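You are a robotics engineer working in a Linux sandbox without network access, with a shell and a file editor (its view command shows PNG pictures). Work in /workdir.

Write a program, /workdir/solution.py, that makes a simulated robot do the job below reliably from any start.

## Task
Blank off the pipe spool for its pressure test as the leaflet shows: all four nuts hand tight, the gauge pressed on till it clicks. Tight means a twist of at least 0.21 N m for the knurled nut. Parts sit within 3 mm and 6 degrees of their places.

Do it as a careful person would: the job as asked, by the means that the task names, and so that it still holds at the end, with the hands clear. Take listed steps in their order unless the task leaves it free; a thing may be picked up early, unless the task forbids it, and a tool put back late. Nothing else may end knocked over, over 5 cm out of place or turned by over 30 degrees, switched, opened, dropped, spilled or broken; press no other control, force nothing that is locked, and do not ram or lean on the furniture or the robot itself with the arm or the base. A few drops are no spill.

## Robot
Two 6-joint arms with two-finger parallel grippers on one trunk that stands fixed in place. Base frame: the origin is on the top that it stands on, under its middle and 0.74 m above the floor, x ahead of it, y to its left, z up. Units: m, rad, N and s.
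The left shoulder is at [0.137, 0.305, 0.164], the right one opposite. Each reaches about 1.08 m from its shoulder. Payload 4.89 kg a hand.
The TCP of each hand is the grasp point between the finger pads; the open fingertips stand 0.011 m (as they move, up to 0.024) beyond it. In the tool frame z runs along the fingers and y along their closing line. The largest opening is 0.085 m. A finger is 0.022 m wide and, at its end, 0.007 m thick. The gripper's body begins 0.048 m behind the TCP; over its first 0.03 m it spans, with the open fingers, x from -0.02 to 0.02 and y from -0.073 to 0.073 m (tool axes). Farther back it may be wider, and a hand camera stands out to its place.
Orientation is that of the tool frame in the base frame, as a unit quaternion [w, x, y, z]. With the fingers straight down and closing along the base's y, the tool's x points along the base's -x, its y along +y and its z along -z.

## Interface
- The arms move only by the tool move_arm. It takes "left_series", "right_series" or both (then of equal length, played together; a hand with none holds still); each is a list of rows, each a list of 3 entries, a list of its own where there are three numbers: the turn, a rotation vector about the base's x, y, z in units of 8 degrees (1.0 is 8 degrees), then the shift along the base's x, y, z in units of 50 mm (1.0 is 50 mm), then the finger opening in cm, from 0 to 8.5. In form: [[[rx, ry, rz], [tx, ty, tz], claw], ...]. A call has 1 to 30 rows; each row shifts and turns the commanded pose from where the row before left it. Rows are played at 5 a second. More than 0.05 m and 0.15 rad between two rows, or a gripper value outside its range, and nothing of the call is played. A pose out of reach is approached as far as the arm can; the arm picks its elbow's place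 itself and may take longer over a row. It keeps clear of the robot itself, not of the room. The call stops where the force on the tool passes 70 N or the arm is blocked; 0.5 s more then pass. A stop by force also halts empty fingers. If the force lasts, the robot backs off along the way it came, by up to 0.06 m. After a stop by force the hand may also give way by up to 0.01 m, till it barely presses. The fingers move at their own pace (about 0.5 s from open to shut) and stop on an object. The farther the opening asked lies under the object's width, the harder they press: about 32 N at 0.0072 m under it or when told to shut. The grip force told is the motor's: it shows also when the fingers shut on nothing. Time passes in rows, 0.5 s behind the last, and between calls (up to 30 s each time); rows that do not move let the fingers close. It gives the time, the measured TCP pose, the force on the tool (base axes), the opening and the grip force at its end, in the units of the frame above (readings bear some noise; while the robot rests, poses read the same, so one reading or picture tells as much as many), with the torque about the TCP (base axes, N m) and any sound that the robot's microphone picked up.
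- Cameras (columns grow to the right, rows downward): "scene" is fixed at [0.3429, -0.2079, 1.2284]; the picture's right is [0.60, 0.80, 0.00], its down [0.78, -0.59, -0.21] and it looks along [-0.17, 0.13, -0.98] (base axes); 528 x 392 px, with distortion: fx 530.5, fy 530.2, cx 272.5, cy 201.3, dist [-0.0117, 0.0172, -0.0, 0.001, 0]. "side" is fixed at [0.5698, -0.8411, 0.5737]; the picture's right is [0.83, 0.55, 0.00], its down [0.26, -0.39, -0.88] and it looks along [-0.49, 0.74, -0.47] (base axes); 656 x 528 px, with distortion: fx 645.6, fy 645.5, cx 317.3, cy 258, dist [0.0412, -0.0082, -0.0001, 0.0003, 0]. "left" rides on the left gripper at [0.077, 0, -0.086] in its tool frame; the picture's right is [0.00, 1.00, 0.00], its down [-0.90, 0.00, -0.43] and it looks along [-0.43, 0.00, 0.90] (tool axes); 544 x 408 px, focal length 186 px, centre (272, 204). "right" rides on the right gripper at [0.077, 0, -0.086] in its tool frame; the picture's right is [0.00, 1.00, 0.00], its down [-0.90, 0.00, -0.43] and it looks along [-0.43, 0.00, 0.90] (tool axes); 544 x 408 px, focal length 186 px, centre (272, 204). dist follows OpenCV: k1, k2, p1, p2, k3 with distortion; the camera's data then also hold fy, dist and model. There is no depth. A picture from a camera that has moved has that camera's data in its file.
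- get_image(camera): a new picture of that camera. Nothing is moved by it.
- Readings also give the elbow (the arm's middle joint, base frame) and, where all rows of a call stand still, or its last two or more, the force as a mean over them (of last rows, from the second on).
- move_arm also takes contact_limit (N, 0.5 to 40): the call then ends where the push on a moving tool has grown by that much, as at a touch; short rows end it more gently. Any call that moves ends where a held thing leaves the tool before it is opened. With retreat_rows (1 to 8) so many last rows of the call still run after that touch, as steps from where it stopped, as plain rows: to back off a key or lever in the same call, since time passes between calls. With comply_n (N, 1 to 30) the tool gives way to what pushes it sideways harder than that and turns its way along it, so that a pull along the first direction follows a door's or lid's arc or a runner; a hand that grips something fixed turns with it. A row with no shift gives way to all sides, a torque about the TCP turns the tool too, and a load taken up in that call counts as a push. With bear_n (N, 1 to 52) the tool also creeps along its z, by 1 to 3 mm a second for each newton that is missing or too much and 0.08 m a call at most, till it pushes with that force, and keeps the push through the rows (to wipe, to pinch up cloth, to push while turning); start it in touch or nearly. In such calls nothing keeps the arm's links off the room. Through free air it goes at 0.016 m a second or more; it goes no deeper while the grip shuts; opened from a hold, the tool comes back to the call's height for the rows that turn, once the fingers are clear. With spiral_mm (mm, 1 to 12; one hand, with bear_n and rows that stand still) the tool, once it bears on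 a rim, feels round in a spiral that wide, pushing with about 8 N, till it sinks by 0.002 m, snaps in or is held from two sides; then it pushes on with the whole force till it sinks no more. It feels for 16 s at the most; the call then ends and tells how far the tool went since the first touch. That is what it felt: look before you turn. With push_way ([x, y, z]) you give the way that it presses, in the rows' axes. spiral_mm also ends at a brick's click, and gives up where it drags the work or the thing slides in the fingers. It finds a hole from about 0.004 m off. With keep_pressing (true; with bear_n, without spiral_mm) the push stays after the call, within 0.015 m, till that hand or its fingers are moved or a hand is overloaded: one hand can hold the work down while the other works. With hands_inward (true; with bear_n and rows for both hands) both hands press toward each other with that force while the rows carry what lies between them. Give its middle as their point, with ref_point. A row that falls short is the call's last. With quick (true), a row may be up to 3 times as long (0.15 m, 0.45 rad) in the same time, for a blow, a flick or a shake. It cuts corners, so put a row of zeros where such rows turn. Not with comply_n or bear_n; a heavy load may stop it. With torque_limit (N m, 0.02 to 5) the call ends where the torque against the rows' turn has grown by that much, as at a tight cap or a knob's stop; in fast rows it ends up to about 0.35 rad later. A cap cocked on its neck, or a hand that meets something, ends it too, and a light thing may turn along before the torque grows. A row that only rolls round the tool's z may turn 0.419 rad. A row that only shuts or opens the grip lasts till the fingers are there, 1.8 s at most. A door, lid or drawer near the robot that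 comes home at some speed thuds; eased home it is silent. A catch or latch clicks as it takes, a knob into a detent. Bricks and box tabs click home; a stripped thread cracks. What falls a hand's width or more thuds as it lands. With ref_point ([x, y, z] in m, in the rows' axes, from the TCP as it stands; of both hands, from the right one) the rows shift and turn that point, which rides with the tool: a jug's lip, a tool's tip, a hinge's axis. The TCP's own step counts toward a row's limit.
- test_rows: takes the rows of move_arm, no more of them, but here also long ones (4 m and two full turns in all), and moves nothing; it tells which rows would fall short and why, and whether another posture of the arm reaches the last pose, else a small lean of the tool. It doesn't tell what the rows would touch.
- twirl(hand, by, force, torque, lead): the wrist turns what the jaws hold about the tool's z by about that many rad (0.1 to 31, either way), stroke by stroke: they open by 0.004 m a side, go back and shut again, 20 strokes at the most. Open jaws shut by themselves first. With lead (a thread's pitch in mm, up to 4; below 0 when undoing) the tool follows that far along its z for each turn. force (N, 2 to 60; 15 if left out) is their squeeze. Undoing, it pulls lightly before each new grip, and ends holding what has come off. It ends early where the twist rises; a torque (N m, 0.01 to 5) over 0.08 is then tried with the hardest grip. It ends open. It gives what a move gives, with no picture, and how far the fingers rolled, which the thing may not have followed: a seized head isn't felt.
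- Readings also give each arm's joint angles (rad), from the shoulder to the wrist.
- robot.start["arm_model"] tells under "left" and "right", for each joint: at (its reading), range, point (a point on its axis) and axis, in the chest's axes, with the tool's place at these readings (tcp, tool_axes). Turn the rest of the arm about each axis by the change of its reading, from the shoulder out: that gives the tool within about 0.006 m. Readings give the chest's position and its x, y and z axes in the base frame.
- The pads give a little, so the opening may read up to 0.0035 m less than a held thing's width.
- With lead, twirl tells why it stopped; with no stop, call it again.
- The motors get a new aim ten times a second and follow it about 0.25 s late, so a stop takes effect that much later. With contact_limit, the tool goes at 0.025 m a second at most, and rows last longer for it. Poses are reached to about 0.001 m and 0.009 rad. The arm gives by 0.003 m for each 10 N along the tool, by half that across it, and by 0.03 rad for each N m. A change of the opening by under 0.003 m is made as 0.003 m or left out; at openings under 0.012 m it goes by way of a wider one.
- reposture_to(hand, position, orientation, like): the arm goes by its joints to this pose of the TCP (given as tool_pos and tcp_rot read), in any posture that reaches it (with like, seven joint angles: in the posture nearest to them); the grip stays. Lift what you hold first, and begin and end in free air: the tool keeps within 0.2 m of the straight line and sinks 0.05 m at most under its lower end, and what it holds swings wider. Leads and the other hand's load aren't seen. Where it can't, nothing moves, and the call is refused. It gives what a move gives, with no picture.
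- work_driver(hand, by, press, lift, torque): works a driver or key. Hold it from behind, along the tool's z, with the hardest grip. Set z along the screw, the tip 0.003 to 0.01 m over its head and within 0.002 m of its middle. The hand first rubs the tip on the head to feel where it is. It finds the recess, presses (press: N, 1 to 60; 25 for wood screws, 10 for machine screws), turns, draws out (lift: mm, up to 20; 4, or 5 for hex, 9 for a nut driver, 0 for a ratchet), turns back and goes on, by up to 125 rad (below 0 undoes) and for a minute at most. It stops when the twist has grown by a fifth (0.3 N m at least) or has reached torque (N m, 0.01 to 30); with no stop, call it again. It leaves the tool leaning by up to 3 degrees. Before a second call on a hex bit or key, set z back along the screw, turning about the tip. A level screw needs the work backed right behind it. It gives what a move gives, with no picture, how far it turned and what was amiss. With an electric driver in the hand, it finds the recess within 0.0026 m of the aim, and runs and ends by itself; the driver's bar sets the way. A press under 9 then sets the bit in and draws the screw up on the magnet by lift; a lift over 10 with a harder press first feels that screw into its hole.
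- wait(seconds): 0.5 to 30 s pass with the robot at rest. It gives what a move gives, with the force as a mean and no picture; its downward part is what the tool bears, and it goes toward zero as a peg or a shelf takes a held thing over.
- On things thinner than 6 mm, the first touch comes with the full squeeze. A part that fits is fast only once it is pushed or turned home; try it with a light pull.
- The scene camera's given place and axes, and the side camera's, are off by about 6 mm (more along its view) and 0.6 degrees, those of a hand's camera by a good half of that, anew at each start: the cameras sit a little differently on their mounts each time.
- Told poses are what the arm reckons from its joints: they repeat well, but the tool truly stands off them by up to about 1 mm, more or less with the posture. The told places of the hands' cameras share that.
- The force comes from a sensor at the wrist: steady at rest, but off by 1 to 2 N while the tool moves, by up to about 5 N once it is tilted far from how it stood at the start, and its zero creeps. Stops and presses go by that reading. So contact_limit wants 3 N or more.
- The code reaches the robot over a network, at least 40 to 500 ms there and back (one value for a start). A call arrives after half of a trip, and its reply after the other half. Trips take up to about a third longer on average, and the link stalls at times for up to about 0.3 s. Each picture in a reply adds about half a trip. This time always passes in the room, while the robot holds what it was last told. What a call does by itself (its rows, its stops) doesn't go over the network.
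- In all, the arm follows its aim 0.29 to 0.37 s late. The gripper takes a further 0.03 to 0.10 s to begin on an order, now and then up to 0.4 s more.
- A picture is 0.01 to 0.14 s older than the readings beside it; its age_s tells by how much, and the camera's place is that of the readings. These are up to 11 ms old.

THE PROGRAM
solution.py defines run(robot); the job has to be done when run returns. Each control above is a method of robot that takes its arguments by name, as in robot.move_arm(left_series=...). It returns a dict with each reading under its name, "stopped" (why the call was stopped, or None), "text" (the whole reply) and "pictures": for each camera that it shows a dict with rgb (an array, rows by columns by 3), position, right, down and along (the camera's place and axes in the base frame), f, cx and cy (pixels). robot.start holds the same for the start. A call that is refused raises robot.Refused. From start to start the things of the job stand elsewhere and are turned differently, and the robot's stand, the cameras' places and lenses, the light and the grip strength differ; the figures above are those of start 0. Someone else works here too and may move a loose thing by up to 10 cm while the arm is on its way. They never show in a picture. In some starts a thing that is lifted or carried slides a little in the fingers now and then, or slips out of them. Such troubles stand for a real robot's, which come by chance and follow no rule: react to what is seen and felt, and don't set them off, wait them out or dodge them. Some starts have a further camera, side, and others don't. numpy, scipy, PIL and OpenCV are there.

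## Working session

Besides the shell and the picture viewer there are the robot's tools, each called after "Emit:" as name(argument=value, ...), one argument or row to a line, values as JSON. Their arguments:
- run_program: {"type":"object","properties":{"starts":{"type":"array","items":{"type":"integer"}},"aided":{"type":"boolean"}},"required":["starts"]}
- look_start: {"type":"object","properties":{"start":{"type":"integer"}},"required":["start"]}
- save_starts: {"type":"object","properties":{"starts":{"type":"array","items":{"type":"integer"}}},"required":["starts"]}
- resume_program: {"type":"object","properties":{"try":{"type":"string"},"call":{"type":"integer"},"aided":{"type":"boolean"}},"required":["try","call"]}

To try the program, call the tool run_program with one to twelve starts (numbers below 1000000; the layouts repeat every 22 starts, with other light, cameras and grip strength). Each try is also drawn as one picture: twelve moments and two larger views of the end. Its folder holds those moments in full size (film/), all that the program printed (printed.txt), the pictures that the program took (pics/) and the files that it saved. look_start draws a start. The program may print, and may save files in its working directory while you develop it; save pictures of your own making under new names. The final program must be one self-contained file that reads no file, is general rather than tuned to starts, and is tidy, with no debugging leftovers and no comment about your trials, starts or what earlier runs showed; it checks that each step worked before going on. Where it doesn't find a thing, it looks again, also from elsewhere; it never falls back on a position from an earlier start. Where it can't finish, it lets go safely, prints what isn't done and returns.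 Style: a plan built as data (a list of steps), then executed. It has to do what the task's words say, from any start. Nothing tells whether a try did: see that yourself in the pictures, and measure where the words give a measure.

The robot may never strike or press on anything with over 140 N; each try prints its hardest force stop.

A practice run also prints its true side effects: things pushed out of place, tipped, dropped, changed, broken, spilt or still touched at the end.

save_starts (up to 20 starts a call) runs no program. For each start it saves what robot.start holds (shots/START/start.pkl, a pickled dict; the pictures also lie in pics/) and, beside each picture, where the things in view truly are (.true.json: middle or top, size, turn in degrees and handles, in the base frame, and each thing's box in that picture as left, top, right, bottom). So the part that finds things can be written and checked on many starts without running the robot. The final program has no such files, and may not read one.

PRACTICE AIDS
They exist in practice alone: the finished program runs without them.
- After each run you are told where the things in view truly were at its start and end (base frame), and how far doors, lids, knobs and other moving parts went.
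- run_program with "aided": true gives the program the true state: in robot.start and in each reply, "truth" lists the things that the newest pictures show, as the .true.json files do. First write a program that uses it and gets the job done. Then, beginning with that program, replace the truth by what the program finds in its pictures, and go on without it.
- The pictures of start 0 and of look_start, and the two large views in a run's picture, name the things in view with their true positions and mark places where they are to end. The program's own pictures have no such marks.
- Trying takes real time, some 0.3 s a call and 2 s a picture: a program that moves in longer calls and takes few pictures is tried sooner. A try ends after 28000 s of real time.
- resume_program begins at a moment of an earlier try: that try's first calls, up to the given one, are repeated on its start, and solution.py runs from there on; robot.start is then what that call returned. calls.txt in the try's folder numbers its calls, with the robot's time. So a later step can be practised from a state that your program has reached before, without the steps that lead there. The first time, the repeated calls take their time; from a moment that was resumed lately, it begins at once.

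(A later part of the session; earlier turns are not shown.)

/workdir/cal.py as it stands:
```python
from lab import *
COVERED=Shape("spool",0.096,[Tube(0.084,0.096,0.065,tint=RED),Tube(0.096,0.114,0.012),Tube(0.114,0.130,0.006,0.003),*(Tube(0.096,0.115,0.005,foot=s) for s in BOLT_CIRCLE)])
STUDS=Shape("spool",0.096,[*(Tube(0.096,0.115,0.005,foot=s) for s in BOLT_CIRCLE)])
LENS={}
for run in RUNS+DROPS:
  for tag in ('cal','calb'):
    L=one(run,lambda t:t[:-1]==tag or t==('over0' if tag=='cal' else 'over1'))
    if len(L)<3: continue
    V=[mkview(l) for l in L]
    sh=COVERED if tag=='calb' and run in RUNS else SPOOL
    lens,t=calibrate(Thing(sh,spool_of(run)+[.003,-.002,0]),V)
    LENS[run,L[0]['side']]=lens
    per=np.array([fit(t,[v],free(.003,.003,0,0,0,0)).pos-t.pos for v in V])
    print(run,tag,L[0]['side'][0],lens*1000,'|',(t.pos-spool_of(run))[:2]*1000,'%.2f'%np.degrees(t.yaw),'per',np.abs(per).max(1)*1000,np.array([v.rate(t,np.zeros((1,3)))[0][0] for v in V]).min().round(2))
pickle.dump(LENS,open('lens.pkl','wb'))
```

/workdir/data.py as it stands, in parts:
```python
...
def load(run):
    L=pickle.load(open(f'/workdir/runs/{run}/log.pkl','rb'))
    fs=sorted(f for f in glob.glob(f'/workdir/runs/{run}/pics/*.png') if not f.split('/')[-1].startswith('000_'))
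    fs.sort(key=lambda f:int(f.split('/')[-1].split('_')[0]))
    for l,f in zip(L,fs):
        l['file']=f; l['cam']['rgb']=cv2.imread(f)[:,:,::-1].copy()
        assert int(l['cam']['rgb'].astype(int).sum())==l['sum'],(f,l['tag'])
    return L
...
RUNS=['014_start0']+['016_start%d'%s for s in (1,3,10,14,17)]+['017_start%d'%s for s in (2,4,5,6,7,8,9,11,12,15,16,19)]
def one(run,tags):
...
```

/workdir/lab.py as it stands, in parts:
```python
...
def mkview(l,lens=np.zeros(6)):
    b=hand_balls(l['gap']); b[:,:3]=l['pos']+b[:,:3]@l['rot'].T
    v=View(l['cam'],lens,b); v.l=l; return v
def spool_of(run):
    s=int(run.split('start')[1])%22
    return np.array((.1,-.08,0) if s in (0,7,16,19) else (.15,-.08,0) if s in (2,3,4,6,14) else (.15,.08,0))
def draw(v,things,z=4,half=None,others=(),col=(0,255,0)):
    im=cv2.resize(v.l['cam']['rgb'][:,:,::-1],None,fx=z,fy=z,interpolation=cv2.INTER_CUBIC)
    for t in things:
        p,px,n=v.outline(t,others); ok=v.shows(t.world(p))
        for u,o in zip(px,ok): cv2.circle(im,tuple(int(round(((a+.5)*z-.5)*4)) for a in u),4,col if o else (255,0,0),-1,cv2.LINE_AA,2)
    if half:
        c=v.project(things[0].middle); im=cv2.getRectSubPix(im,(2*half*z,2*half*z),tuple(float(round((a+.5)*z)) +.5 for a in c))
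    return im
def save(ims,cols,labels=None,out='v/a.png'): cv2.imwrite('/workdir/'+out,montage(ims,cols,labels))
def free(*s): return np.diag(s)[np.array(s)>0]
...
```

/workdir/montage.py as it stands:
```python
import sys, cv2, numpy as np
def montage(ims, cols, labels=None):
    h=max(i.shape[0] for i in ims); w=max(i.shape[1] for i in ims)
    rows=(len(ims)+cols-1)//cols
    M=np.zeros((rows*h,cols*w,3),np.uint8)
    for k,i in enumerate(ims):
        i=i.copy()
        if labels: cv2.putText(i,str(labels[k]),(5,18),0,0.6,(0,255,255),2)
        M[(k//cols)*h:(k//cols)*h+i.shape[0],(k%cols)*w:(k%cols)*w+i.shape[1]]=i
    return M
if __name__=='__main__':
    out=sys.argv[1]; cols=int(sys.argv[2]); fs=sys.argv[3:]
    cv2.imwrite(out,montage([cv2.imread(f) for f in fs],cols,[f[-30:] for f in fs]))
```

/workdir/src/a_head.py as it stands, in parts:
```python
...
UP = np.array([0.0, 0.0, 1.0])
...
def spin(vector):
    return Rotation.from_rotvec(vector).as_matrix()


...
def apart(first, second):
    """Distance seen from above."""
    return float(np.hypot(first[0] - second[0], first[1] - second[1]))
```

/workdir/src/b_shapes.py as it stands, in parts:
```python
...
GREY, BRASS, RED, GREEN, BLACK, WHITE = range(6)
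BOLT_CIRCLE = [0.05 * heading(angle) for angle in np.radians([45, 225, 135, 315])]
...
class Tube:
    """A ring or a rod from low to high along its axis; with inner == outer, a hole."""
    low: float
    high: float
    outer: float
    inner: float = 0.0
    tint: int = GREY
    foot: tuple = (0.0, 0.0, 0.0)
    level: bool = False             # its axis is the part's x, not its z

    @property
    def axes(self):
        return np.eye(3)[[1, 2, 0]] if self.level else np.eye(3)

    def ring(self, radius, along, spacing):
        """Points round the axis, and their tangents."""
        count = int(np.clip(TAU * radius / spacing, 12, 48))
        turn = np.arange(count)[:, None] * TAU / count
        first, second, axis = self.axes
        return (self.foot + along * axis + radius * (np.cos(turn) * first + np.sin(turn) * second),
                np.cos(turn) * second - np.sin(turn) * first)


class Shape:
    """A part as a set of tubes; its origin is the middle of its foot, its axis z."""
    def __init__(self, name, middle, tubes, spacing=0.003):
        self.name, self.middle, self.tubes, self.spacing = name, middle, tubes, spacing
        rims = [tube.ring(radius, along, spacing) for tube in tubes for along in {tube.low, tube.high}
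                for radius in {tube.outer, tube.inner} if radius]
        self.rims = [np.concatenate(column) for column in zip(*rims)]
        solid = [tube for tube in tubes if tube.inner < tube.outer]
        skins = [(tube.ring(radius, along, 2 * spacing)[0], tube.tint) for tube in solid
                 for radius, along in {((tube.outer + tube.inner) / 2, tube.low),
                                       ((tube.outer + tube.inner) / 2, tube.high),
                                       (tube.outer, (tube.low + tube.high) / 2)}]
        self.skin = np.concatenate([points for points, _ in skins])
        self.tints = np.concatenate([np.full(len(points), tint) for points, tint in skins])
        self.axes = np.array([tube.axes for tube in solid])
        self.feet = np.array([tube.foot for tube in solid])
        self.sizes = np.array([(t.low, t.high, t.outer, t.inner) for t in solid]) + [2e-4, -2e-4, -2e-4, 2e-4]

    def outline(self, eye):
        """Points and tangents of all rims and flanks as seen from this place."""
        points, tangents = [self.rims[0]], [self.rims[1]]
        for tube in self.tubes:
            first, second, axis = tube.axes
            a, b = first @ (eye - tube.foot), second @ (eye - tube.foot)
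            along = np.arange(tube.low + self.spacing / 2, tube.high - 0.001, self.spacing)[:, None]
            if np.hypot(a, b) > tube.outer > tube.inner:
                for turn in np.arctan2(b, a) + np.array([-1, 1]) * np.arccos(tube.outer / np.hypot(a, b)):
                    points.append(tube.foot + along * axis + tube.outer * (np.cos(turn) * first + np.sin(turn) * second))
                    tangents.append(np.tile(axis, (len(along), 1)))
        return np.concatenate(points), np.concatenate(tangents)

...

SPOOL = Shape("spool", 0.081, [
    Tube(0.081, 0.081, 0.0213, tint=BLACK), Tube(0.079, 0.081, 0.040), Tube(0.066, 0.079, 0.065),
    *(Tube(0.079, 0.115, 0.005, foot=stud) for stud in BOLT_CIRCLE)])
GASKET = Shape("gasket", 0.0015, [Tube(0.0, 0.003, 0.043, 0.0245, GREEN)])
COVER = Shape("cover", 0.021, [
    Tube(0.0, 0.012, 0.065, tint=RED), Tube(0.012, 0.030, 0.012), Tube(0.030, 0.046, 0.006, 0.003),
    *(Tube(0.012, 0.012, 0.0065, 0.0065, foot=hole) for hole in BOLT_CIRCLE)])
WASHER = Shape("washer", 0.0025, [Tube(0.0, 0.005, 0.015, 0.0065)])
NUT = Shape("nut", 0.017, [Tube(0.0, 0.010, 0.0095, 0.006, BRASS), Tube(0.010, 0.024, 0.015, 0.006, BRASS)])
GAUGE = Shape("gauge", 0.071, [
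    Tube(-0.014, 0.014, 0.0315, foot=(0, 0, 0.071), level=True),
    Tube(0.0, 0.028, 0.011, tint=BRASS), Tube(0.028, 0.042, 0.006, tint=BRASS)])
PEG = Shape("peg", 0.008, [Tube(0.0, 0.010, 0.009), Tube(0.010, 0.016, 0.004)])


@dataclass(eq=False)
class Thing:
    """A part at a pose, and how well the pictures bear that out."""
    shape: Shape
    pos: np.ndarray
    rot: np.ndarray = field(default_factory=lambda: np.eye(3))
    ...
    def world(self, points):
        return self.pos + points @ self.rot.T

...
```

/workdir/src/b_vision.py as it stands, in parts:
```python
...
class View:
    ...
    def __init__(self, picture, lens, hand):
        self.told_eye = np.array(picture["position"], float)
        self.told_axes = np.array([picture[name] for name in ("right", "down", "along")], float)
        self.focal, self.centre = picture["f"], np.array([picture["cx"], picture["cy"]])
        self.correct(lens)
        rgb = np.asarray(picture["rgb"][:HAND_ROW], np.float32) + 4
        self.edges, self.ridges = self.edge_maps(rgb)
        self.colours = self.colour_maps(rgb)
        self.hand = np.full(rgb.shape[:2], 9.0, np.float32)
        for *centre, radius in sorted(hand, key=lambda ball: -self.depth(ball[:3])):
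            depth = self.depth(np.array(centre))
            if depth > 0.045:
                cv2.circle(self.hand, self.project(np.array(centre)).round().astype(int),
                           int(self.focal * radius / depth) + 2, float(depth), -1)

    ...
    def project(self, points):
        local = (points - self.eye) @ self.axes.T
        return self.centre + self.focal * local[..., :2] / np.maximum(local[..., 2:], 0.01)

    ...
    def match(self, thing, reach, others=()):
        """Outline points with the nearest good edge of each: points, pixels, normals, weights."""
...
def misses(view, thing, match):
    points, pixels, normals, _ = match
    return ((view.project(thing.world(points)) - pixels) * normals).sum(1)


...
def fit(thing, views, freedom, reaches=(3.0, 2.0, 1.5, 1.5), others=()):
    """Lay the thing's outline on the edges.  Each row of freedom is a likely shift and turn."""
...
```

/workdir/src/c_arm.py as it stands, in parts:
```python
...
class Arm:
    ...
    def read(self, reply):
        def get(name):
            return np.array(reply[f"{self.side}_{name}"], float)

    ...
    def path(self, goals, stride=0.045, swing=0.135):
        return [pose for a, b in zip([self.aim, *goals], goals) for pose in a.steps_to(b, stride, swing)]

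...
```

```bash
cd /workdir && sed -i 's/np.array(\[picture\["cx"\], picture\["cy"\]\])$/np.array([picture["cx"], picture["cy"]]) - 0.5/' src/b_vision.py && python cal.py > cal.txt && cat >> lab.py <<'E'
import os
LENS=pickle.load(open('/workdir/lens.pkl','rb')) if os.path.exists('/workdir/lens.pkl') else {}
def cview(l): return mkview(l,LENS[l['run'],l['side']])
CEN={'gasket':.0015,'cover':.023,'washer':.0025,'nut':.012,'gauge':.051}
SH={'gasket':GASKET,'cover':COVER,'washer':WASHER,'nut':NUT,'gauge':GAUGE}
def true_things(l,name):
    return [t for t in l['truth'] if name in t['name']]
def from_truth(t,name):
    y=np.radians(t['yaw'])-(np.pi/2 if name=='gauge' else 0)
    return Thing(SH[name],np.array(t['centre'])-UP*CEN[name],spin(UP*y))
def rimstats(samples):
    from collections import defaultdict
    D=defaultdict(list)
    for v,t in samples:
        m=v.match(t,2.0); r=-misses(v,t,m); P,_,N,W=m
        px=v.project(t.world(P))
        for i,tb in enumerate(t.shape.tubes):
            q=(P-tb.foot)@tb.axes.T; rad=np.hypot(q[:,0],q[:,1]); rd=(q*[1,1,0]/(rad[:,None]+1e-9))@tb.axes
            jr=((v.project(t.world(P+1e-3*rd))-px)*N).sum(1); jz=((v.project(t.world(P+1e-3*tb.axes[2]))-px)*N).sum(1)
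            for R in {tb.outer,tb.inner}-{0}:
                on=abs(rad-R)<1e-6
                for nm,sel in (('z=%.4f'%tb.low,abs(q[:,2]-tb.low)<1e-6),('z=%.4f'%tb.high,abs(q[:,2]-tb.high)<1e-6),('limb %.4f'%tb.low,(q[:,2]>tb.low+1e-6)&(q[:,2]<tb.high-1e-6))):
                    k=on&sel
                    if k.any(): D['R=%.4f %s'%(R,nm)].append(np.c_[jr[k],jz[k],r[k],W[k]])
    for k,a in sorted(D.items()):
        a=np.concatenate(a); w=a[:,3]; x=np.zeros(2)
        for _ in range(8):
            ww=w/(1+((a[:,2]-a[:,:2]@x)/.4)**2); x=np.linalg.solve((a[:,:2].T*ww)@a[:,:2]+1e-3*ww.sum()*np.eye(2)+1e-9*np.eye(2),(a[:,:2].T*ww)@a[:,2])
        print('  %-26s n/view %5.1f  w %.2f  dR %+.2f dz %+.2f  mad %.2f px'%(k,len(a)/len(samples),w.mean(),*x,np.median(abs(a[:,2]-a[:,:2]@x)[w>0.05])))
E
cat > e.py <<'E'
from lab import *
print(np.mean(list(LENS.values()),0)*1000,np.std(list(LENS.values()),0)*1000)
S=[]
for run in RUNS[::2]:
    V=[cview(l) for l in one(run,lambda t:t[:-1]=='cal')]
    t=fit(Thing(SPOOL,spool_of(run)),V,free(.003,.003,0,0,0,.02)); S+=[(v,t) for v in V]
rimstats(S)
for name in SH:
    S=[];E=[];ims=[]
    for run in RUNS:
        if run=='017_start5' and name not in('gasket','cover'): continue
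        L=one(run,lambda t:t.startswith(name) and t[-3:] in('app','hov'))
        for a,h in list(zip(L[::2],L[1::2]))[:2]:
            T=min(true_things(h,name),key=lambda t:apart(t['centre'],h['pos']))
            if T['tilt']>1 or T not in a['truth'] or apart(T['centre'],h['pos'])>0.05: continue
            t0=from_truth(T,name); V=[cview(a),cview(h)]
            t=fit(t0,V,free(.003,.003,.003,0,0,.03 if name in('cover','gauge') else 0)); E.append((t.pos-t0.pos)*1000); S+=[(v,t) for v in V]
    E=np.array(E); print(name,len(E),'mean',E.mean(0),'sd',E.std(0),'max',abs(E).max(0)); rimstats(S)
    r={'gasket':52,'cover':80,'gauge':52}.get(name,26)
    pickle.dump([cv2.resize(draw(v,[t],max(208//r,3),r),(416,416)) for v,t in S[1:40:10]],open('v/%s.pkl'%name,'wb'))
save(sum([pickle.load(open('v/%s.pkl'%n,'rb')) for n in ('cover','washer','nut','gauge')],[]),4)
E
time python e.py
```

```text
[ 0.41 -0.4  -1.95  0.59  2.25 -1.07] [2.35 2.4  3.82 3.4  4.16 3.34]
  R=0.0050 limb 0.0790       n/view  96.0  w 0.56  dR +0.76 dz -0.00  mad 0.53 px
  R=0.0050 z=0.0790          n/view  27.3  w 0.57  dR +0.83 dz +1.08  mad 0.37 px
  R=0.0050 z=0.1150          n/view  48.0  w 0.53  dR +0.00 dz -0.44  mad 0.41 px
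  R=0.0213 z=0.0810          n/view  88.0  w 0.72  dR -0.19 dz +0.43  mad 0.21 px
  R=0.0400 z=0.0790          n/view  19.8  w 0.44  dR -0.11 dz +1.13  mad 0.18 px
  R=0.0400 z=0.0810          n/view  46.8  w 0.26  dR -0.00 dz -0.05  mad 0.29 px
  R=0.0650 limb 0.0660       n/view   8.0  w 0.35  dR +0.33 dz +0.00  mad 0.64 px
  R=0.0650 z=0.0660          n/view  12.6  w 0.39  dR +0.13 dz +0.99  mad 0.62 px
  R=0.0650 z=0.0790          n/view  44.8  w 0.45  dR +0.27 dz -0.23  mad 0.33 px
gasket 18 mean [-0.34  0.22  0.58] sd [0.55 0.59 0.51] max [1.04 1.18 1.5 ]
  R=0.0245 z=0.0000          n/view  30.6  w 0.54  dR -0.11 dz +2.36  mad 0.23 px
  R=0.0245 z=0.0030          n/view  48.0  w 0.54  dR -0.12 dz -0.21  mad 0.17 px
  R=0.0430 limb 0.0000       n/view   2.0  w 0.46  dR +0.08 dz -0.00  mad 0.17 px
  R=0.0430 z=0.0000          n/view  19.3  w 0.48  dR +0.06 dz +1.13  mad 0.25 px
  R=0.0430 z=0.0030          n/view  48.0  w 0.44  dR +0.17 dz -0.40  mad 0.23 px
cover 18 mean [-0.6  -0.01  1.  ] sd [0.53 0.66 0.37] max [1.41 1.74 1.64]
  R=0.0030 z=0.0300          n/view   0.2  w 0.68  dR +0.70 dz +0.54  mad 0.38 px
  R=0.0030 z=0.0460          n/view  12.0  w 0.74  dR -0.67 dz +0.39  mad 0.24 px
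  R=0.0060 limb 0.0300       n/view  10.0  w 0.50  dR -0.03 dz +0.00  mad 0.33 px
  R=0.0060 z=0.0300          n/view   6.9  w 0.53  dR -0.11 dz +0.54  mad 0.24 px
  R=0.0060 z=0.0460          n/view  12.0  w 0.60  dR -0.71 dz +0.57  mad 0.42 px
  R=0.0065 z=0.0120          n/view 104.0  w 0.66  dR -0.12 dz +0.34  mad 0.21 px
  R=0.0120 limb 0.0120       n/view  12.0  w 0.69  dR +0.05 dz +0.00  mad 0.33 px
  R=0.0120 z=0.0120          n/view  12.9  w 0.52  dR +0.09 dz -0.08  mad 0.24 px
  R=0.0120 z=0.0300          n/view  21.2  w 0.71  dR +0.28 dz -0.48  mad 0.24 px
  R=0.0650 limb 0.0000       n/view   8.0  w 0.55  dR -0.03 dz +0.00  mad 0.17 px
  R=0.0650 z=0.0000          n/view  12.5  w 0.56  dR -0.06 dz +0.13  mad 0.16 px
  R=0.0650 z=0.0120          n/view  48.0  w 0.56  dR +0.09 dz -0.15  mad 0.18 px
washer 30 mean [-0.02  0.12 -0.73] sd [0.59 0.61 0.85] max [1.2  1.37 2.29]
  R=0.0065 z=0.0000          n/view   6.5  w 0.76  dR -0.22 dz +2.01  mad 0.44 px
  R=0.0065 z=0.0050          n/view  13.0  w 0.82  dR -0.48 dz +0.26  mad 0.17 px
  R=0.0150 limb 0.0000       n/view   2.0  w 0.73  dR -0.10 dz -0.00  mad 0.12 px
  R=0.0150 z=0.0000          n/view  15.5  w 0.74  dR -0.22 dz +3.90  mad 0.17 px
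  R=0.0150 z=0.0050          n/view  31.0  w 0.71  dR -0.02 dz -0.26  mad 0.14 px
nut 26 mean [-0.21 -0.05 -1.38] sd [0.82 0.49 0.75] max [2.04 1.2  2.94]
  R=0.0060 z=0.0000          n/view   2.2  w 0.56  dR -2.08 dz +2.76  mad 0.44 px
  R=0.0060 z=0.0100          n/view  17.0  w 0.17  dR +2.85 dz -5.01  mad 1.05 px
  R=0.0060 z=0.0240          n/view  12.0  w 0.78  dR +0.06 dz +0.41  mad 0.24 px
  R=0.0095 z=0.0000          n/view   0.2  w 0.78  dR +0.75 dz +0.71  mad 0.10 px
  R=0.0150 limb 0.0100       n/view   8.0  w 0.51  dR -0.05 dz +0.00  mad 0.30 px
  R=0.0150 z=0.0100          n/view  15.4  w 0.52  dR -0.28 dz +1.67  mad 0.24 px
  R=0.0150 z=0.0240          n/view  31.0  w 0.55  dR -0.22 dz -0.51  mad 0.29 px
gauge 13 mean [-0.34  0.01 -3.82] sd [1.58 0.48 0.78] max [3.2  0.84 4.79]
  R=0.0110 limb 0.0000       n/view   4.6  w 0.50  dR +1.02 dz +0.00  mad 0.27 px
  R=0.0110 z=0.0000          n/view  10.9  w 0.60  dR +0.38 dz +2.34  mad 0.22 px
  R=0.0110 z=0.0280          n/view   3.3  w 0.38  dR -2.00 dz -0.89  mad 0.74 px
  R=0.0315 limb -0.0140      n/view  18.0  w 0.36  dR -0.06 dz +0.00  mad 0.49 px
  R=0.0315 z=-0.0140         n/view  25.1  w 0.45  dR -0.30 dz +0.13  mad 0.41 px
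  R=0.0315 z=0.0140          n/view  46.1  w 0.58  dR -0.91 dz -0.27  mad 0.49 px
real	0m16.400s
user	0m15.385s
sys	0m0.:00s
```

View /workdir/v/a.png

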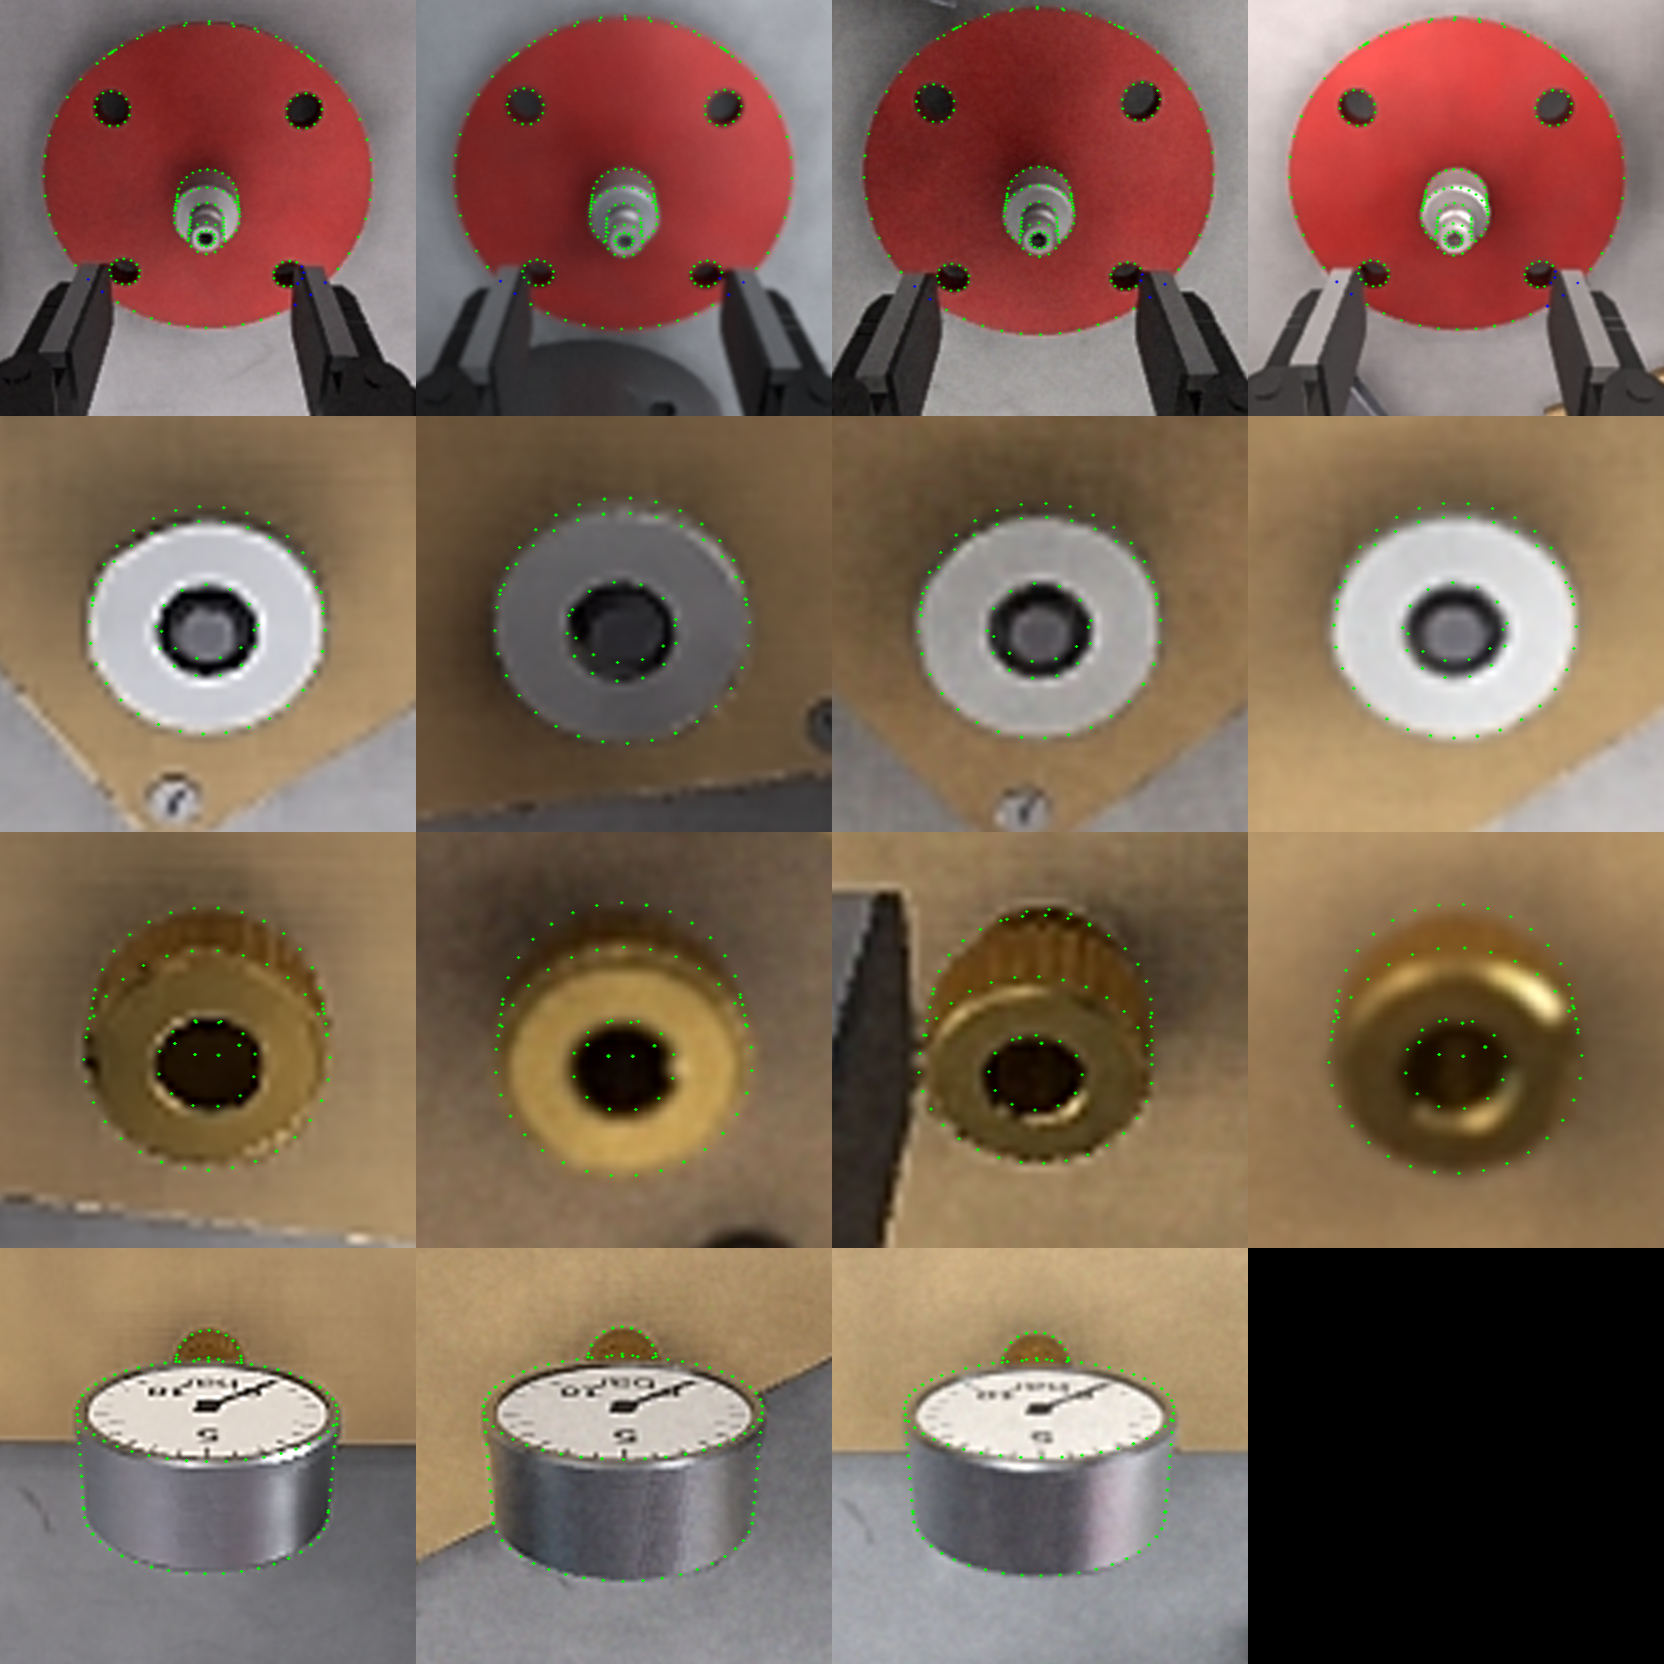

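```bash
cd /workdir && python - <<'E'
s=open('src/b_shapes.py').read()
s=s.replace('''    level: bool = False             # its axis is the part's x, not its z
''','''    level: bool = False             # its axis is the part's x, not its z
    thin: bool = False              # only its top face shows an edge
''')
s=s.replace('''        rims = [tube.ring(radius, along, spacing) for tube in tubes for along in {tube.low, tube.high}
                for radius in {tube.outer, tube.inner} if radius]''','''        rims = [tube.ring(radius, along, spacing) for tube in tubes
                for along in {tube.high, tube.high if tube.thin else tube.low}
                for radius in {tube.outer, tube.inner} if radius]''')
s=s.replace("if np.hypot(a, b) > tube.outer > tube.inner:","if np.hypot(a, b) > tube.outer > tube.inner and not tube.thin:")
a=s.index('SPOOL = '); b=s.index('@dataclass(eq=False)')
s=s[:a]+'''SPOOL = Shape("spool", 0.081, [
    Tube(0.081, 0.081, 0.0213, tint=BLACK), Tube(0.079, 0.081, 0.040, thin=True), Tube(0.067, 0.079, 0.065),
    *(Tube(0.079, 0.115, 0.0055, foot=stud) for stud in BOLT_CIRCLE)])
GASKET = Shape("gasket", 0.0015, [Tube(0.0, 0.0025, 0.043, 0.0245, GREEN, thin=True)])
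COVER = Shape("cover", 0.021, [
    Tube(0.0, 0.012, 0.065, tint=RED), Tube(0.012, 0.0295, 0.012), Tube(0.0295, 0.046, 0.0057),
    Tube(0.046, 0.046, 0.0024, tint=BLACK),
    *(Tube(0.012, 0.012, 0.0064, 0.0064, foot=hole) for hole in BOLT_CIRCLE)])
WASHER = Shape("washer", 0.0025, [Tube(0.0, 0.005, 0.015, 0.0061, thin=True)])
NUT = Shape("nut", 0.017, [
    Tube(0.0, 0.0115, 0.0095, tint=BRASS), Tube(0.0115, 0.0235, 0.0148, tint=BRASS),
    Tube(0.0, 0.0, 0.006, tint=BLACK), Tube(0.024, 0.024, 0.006, tint=BLACK)])
GAUGE = Shape("gauge", 0.0705, [
    Tube(-0.013, 0.013, 0.0315, foot=(0, 0, 0.0705), level=True),
    Tube(0.014, 0.014, 0.0285, tint=WHITE, foot=(0, 0, 0.0705), level=True),
    Tube(0.0, 0.028, 0.012, tint=BRASS), Tube(0.028, 0.042, 0.006, tint=BRASS)])
PEG = Shape("peg", 0.008, [Tube(0.0, 0.010, 0.009), Tube(0.010, 0.016, 0.004)])


'''+s[b:]
open('src/b_shapes.py','w').write(s)
s=open('cal.py').read()
s=s.replace("Tube(0.096,0.114,0.012),Tube(0.114,0.130,0.006,0.003),*(Tube(0.096,0.115,0.005,foot=s)","Tube(0.096,0.1135,0.012),Tube(0.1135,0.130,0.0057),Tube(.13,.13,.0024),*(Tube(0.096,0.115,0.0055,foot=s)")
s=s.replace("LENS={}","LENS={};OFF={}").replace("    per=","    OFF[run,L[0]['side']]=t\n    per=")+"pickle.dump({k:(t.pos,t.rot) for k,t in OFF.items()},open('off.pkl','wb'))\n"
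s+='''
S=[]
for run in RUNS[::2]:
  if run!='017_start5':
    V=[cview(l) for l in one(run,lambda t:t[:-1]=='calb')]
    t=fit(Thing(COVERED,spool_of(run)),V,free(.003,.003,0,0,0,.02)); S+=[(v,t) for v in V]
rimstats(S)
for tag in ('cal','calb'):
  for side in ('left','right'):
    X=np.array([v for (r,sd),v in LENS.items() if sd==side and r in RUNS and (tag=='cal')==((spool_of(r)[1]>0)==(sd=='right'))]); print(tag,side,len(X),X.mean(0)*1000,X.std(0)*1000)
'''
open('cal.py','w').write(s)
s=open('e.py').read()
s=s.replace("t=fit(t0,V,free(.003,.003,.003,0,0,.03 if name in('cover','gauge') else 0)); E.append((t.pos-t0.pos)*1000); S+=[(v,t) for v in V]",
"""off=OFF[run,h['side']][0]-spool_of(run)
            if name=='gauge': t0.pos=np.array([round(t0.pos[0]*200)/200,t0.pos[1],.008])
            t0.pos[2]=round(t0.pos[2]-1e-4,3); t0.pos+=off
            yw=.03 if name in('cover','gauge') else 0
            t=fit(t0,V,free(.003,.003,.003,0,0,yw)); E.append((t.pos-t0.pos)*1000@spin(UP*np.arctan2(h['rot'][1,0],h['rot'][0,0]))); t=fit(t0,V,free(.0001,.0001,0,0,0,yw)); S+=[(v,t) for v in V]""")
open('e.py','w').write(s)
E
echo "OFF=pickle.load(open('/workdir/off.pkl','rb')) if os.path.exists('/workdir/off.pkl') else {}" >> lab.py
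python cal.py | tail -16; python e.py
```

```text
  R=0.0055 limb 0.0960       n/view  48.0  w 0.70  dR +0.59 dz -0.00  mad 0.47 px
  R=0.0055 z=0.0960          n/view  27.2  w 0.68  dR +0.38 dz -0.84  mad 0.40 px
  R=0.0055 z=0.1150          n/view  48.0  w 0.61  dR -0.20 dz -0.33  mad 0.46 px
  R=0.0057 limb 0.1135       n/view  10.0  w 0.48  dR +0.18 dz -0.00  mad 0.35 px
  R=0.0057 z=0.1135          n/view   6.8  w 0.50  dR +0.16 dz +1.60  mad 0.24 px
  R=0.0057 z=0.1300          n/view  12.0  w 0.63  dR -0.46 dz +0.92  mad 0.41 px
  R=0.0120 limb 0.0960       n/view  10.0  w 0.66  dR +0.07 dz -0.00  mad 0.30 px
  R=0.0120 z=0.0960          n/view  12.9  w 0.55  dR +0.22 dz +0.92  mad 0.17 px
  R=0.0120 z=0.1135          n/view  21.1  w 0.70  dR +0.26 dz +0.47  mad 0.24 px
  R=0.0650 limb 0.0840       n/view   8.0  w 0.53  dR -0.16 dz +0.00  mad 0.21 px
  R=0.0650 z=0.0840          n/view  12.7  w 0.50  dR -0.31 dz +2.35  mad 0.34 px
  R=0.0650 z=0.0960          n/view  46.3  w 0.61  dR -0.04 dz +0.22  mad 0.23 px
cal left 9 [-0.21  0.62 -0.46  0.96  1.64 -0.12] [1.46 1.68 3.83 4.38 3.14 4.93]
cal right 9 [ 1.   -1.17 -1.59  1.13  5.06 -0.04] [2.05 2.18 4.79 2.22 3.27 1.38]
calb left 9 [-0.32  0.19 -0.6   0.88  0.29 -1.87] [1.71 3.11 3.97 3.01 2.66 3.35]
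calb right 9 [-1.19 -0.71 -2.02 -1.27  1.04  0.05] [2.33 2.51 2.41 2.91 2.12 1.33]
[ 0.35 -0.43 -1.39  0.72  2.09 -0.98] [2.18 2.37 3.9  3.08 3.16 3.1 ]
  R=0.0055 limb 0.0790       n/view  96.0  w 0.59  dR +0.49 dz -0.00  mad 0.36 px
  R=0.0055 z=0.0790          n/view  27.1  w 0.58  dR +0.44 dz +1.25  mad 0.27 px
  R=0.0055 z=0.1150          n/view  48.0  w 0.54  dR -0.41 dz -0.60  mad 0.40 px
  R=0.0213 z=0.0810          n/view  88.0  w 0.72  dR -0.28 dz +0.55  mad 0.24 px
  R=0.0400 z=0.0810          n/view  46.7  w 0.26  dR -0.17 dz +0.15  mad 0.28 px
  R=0.0650 limb 0.0670       n/view   8.0  w 0.35  dR +0.28 dz -0.00  mad 0.42 px
  R=0.0650 z=0.0670          n/view  12.6  w 0.39  dR +0.08 dz +1.02  mad 0.56 px
  R=0.0650 z=0.0790          n/view  44.4  w 0.46  dR +0.18 dz -0.43  mad 0.28 px
gasket 18 mean [-0.01  0.06  0.68] sd [0.43 0.35 0.44] max [0.86 0.77 1.39]
  R=0.0245 z=0.0025          n/view  48.0  w 0.54  dR -0.19 dz +0.70  mad 0.25 px
  R=0.0430 z=0.0025          n/view  48.0  w 0.44  dR +0.18 dz +0.35  mad 0.31 px
cover 18 mean [0.23 0.15 0.44] sd [0.54 0.37 0.37] max [1.2  0.73 1.08]
  R=0.0024 z=0.0460          n/view  24.0  w 0.73  dR -0.07 dz +0.26  mad 0.32 px
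  R=0.0057 limb 0.0295       n/view  10.0  w 0.50  dR +0.21 dz -0.00  mad 0.43 px
  R=0.0057 z=0.0295          n/view   7.0  w 0.53  dR +0.11 dz +0.49  mad 0.28 px
  R=0.0057 z=0.0460          n/view  12.0  w 0.61  dR -0.45 dz +0.41  mad 0.36 px
  R=0.0064 z=0.0120          n/view 104.0  w 0.66  dR -0.05 dz +0.25  mad 0.31 px
  R=0.0120 limb 0.0120       n/view  10.0  w 0.68  dR +0.02 dz -0.00  mad 0.37 px
  R=0.0120 z=0.0120          n/view  12.9  w 0.52  dR +0.06 dz -0.18  mad 0.25 px
  R=0.0120 z=0.0295          n/view  21.5  w 0.71  dR +0.33 dz -0.15  mad 0.27 px
  R=0.0650 limb 0.0000       n/view   8.0  w 0.55  dR +0.01 dz -0.00  mad 0.33 px
  R=0.0650 z=0.0000          n/view  12.6  w 0.56  dR +0.06 dz -0.33  mad 0.30 px
  R=0.0650 z=0.0120          n/view  48.0  w 0.56  dR +0.25 dz -0.35  mad 0.28 px
washer 30 mean [-0.02 -0.15 -0.12] sd [0.44 0.49 0.86] max [0.98 1.07 2.15]
  R=0.0061 z=0.0050          n/view  12.0  w 0.82  dR -0.11 dz +0.34  mad 0.26 px
  R=0.0150 z=0.0050          n/view  31.0  w 0.71  dR -0.08 dz -0.17  mad 0.26 px
nut 26 mean [-0.2   0.08 -0.51] sd [0.55 0.46 0.72] max [1.3  1.23 1.86]
  R=0.0060 z=0.0240          n/view  24.0  w 0.78  dR -0.00 dz +0.18  mad 0.33 px
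  R=0.0095 z=0.0000          n/view   0.2  w 0.74  dR +0.71 dz +0.69  mad 0.09 px
  R=0.0148 limb 0.0115       n/view   8.0  w 0.51  dR -0.06 dz +0.00  mad 0.41 px
  R=0.0148 z=0.0115          n/view  15.1  w 0.52  dR -0.16 dz +0.44  mad 0.30 px
  R=0.0148 z=0.0235          n/view  30.0  w 0.55  dR -0.16 dz -0.11  mad 0.40 px
gauge 13 mean [-1.57  0.48 -2.59] sd [0.69 0.48 0.82] max [2.62 1.18 3.43]
  R=0.0120 limb 0.0000       n/view   7.2  w 0.33  dR +0.08 dz -0.00  mad 0.36 px
  R=0.0120 z=0.0000          n/view  12.3  w 0.57  dR -0.42 dz +1.46  mad 0.29 px
  R=0.0120 z=0.0280          n/view   6.2  w 0.47  dR -0.43 dz +3.86  mad 0.71 px
  R=0.0285 z=0.0140          n/view  88.6  w 0.74  dR -0.22 dz -0.10  mad 0.42 px
  R=0.0315 limb -0.0130      n/view  16.0  w 0.35  dR -0.76 dz -0.00  mad 0.45 px
  R=0.0315 z=-0.0130         n/view  25.1  w 0.42  dR -1.10 dz +0.27  mad 0.41 px
  R=0.0315 z=0.0130          n/view  46.1  w 0.56  dR -0.15 dz -0.21  mad 0.48 px
```

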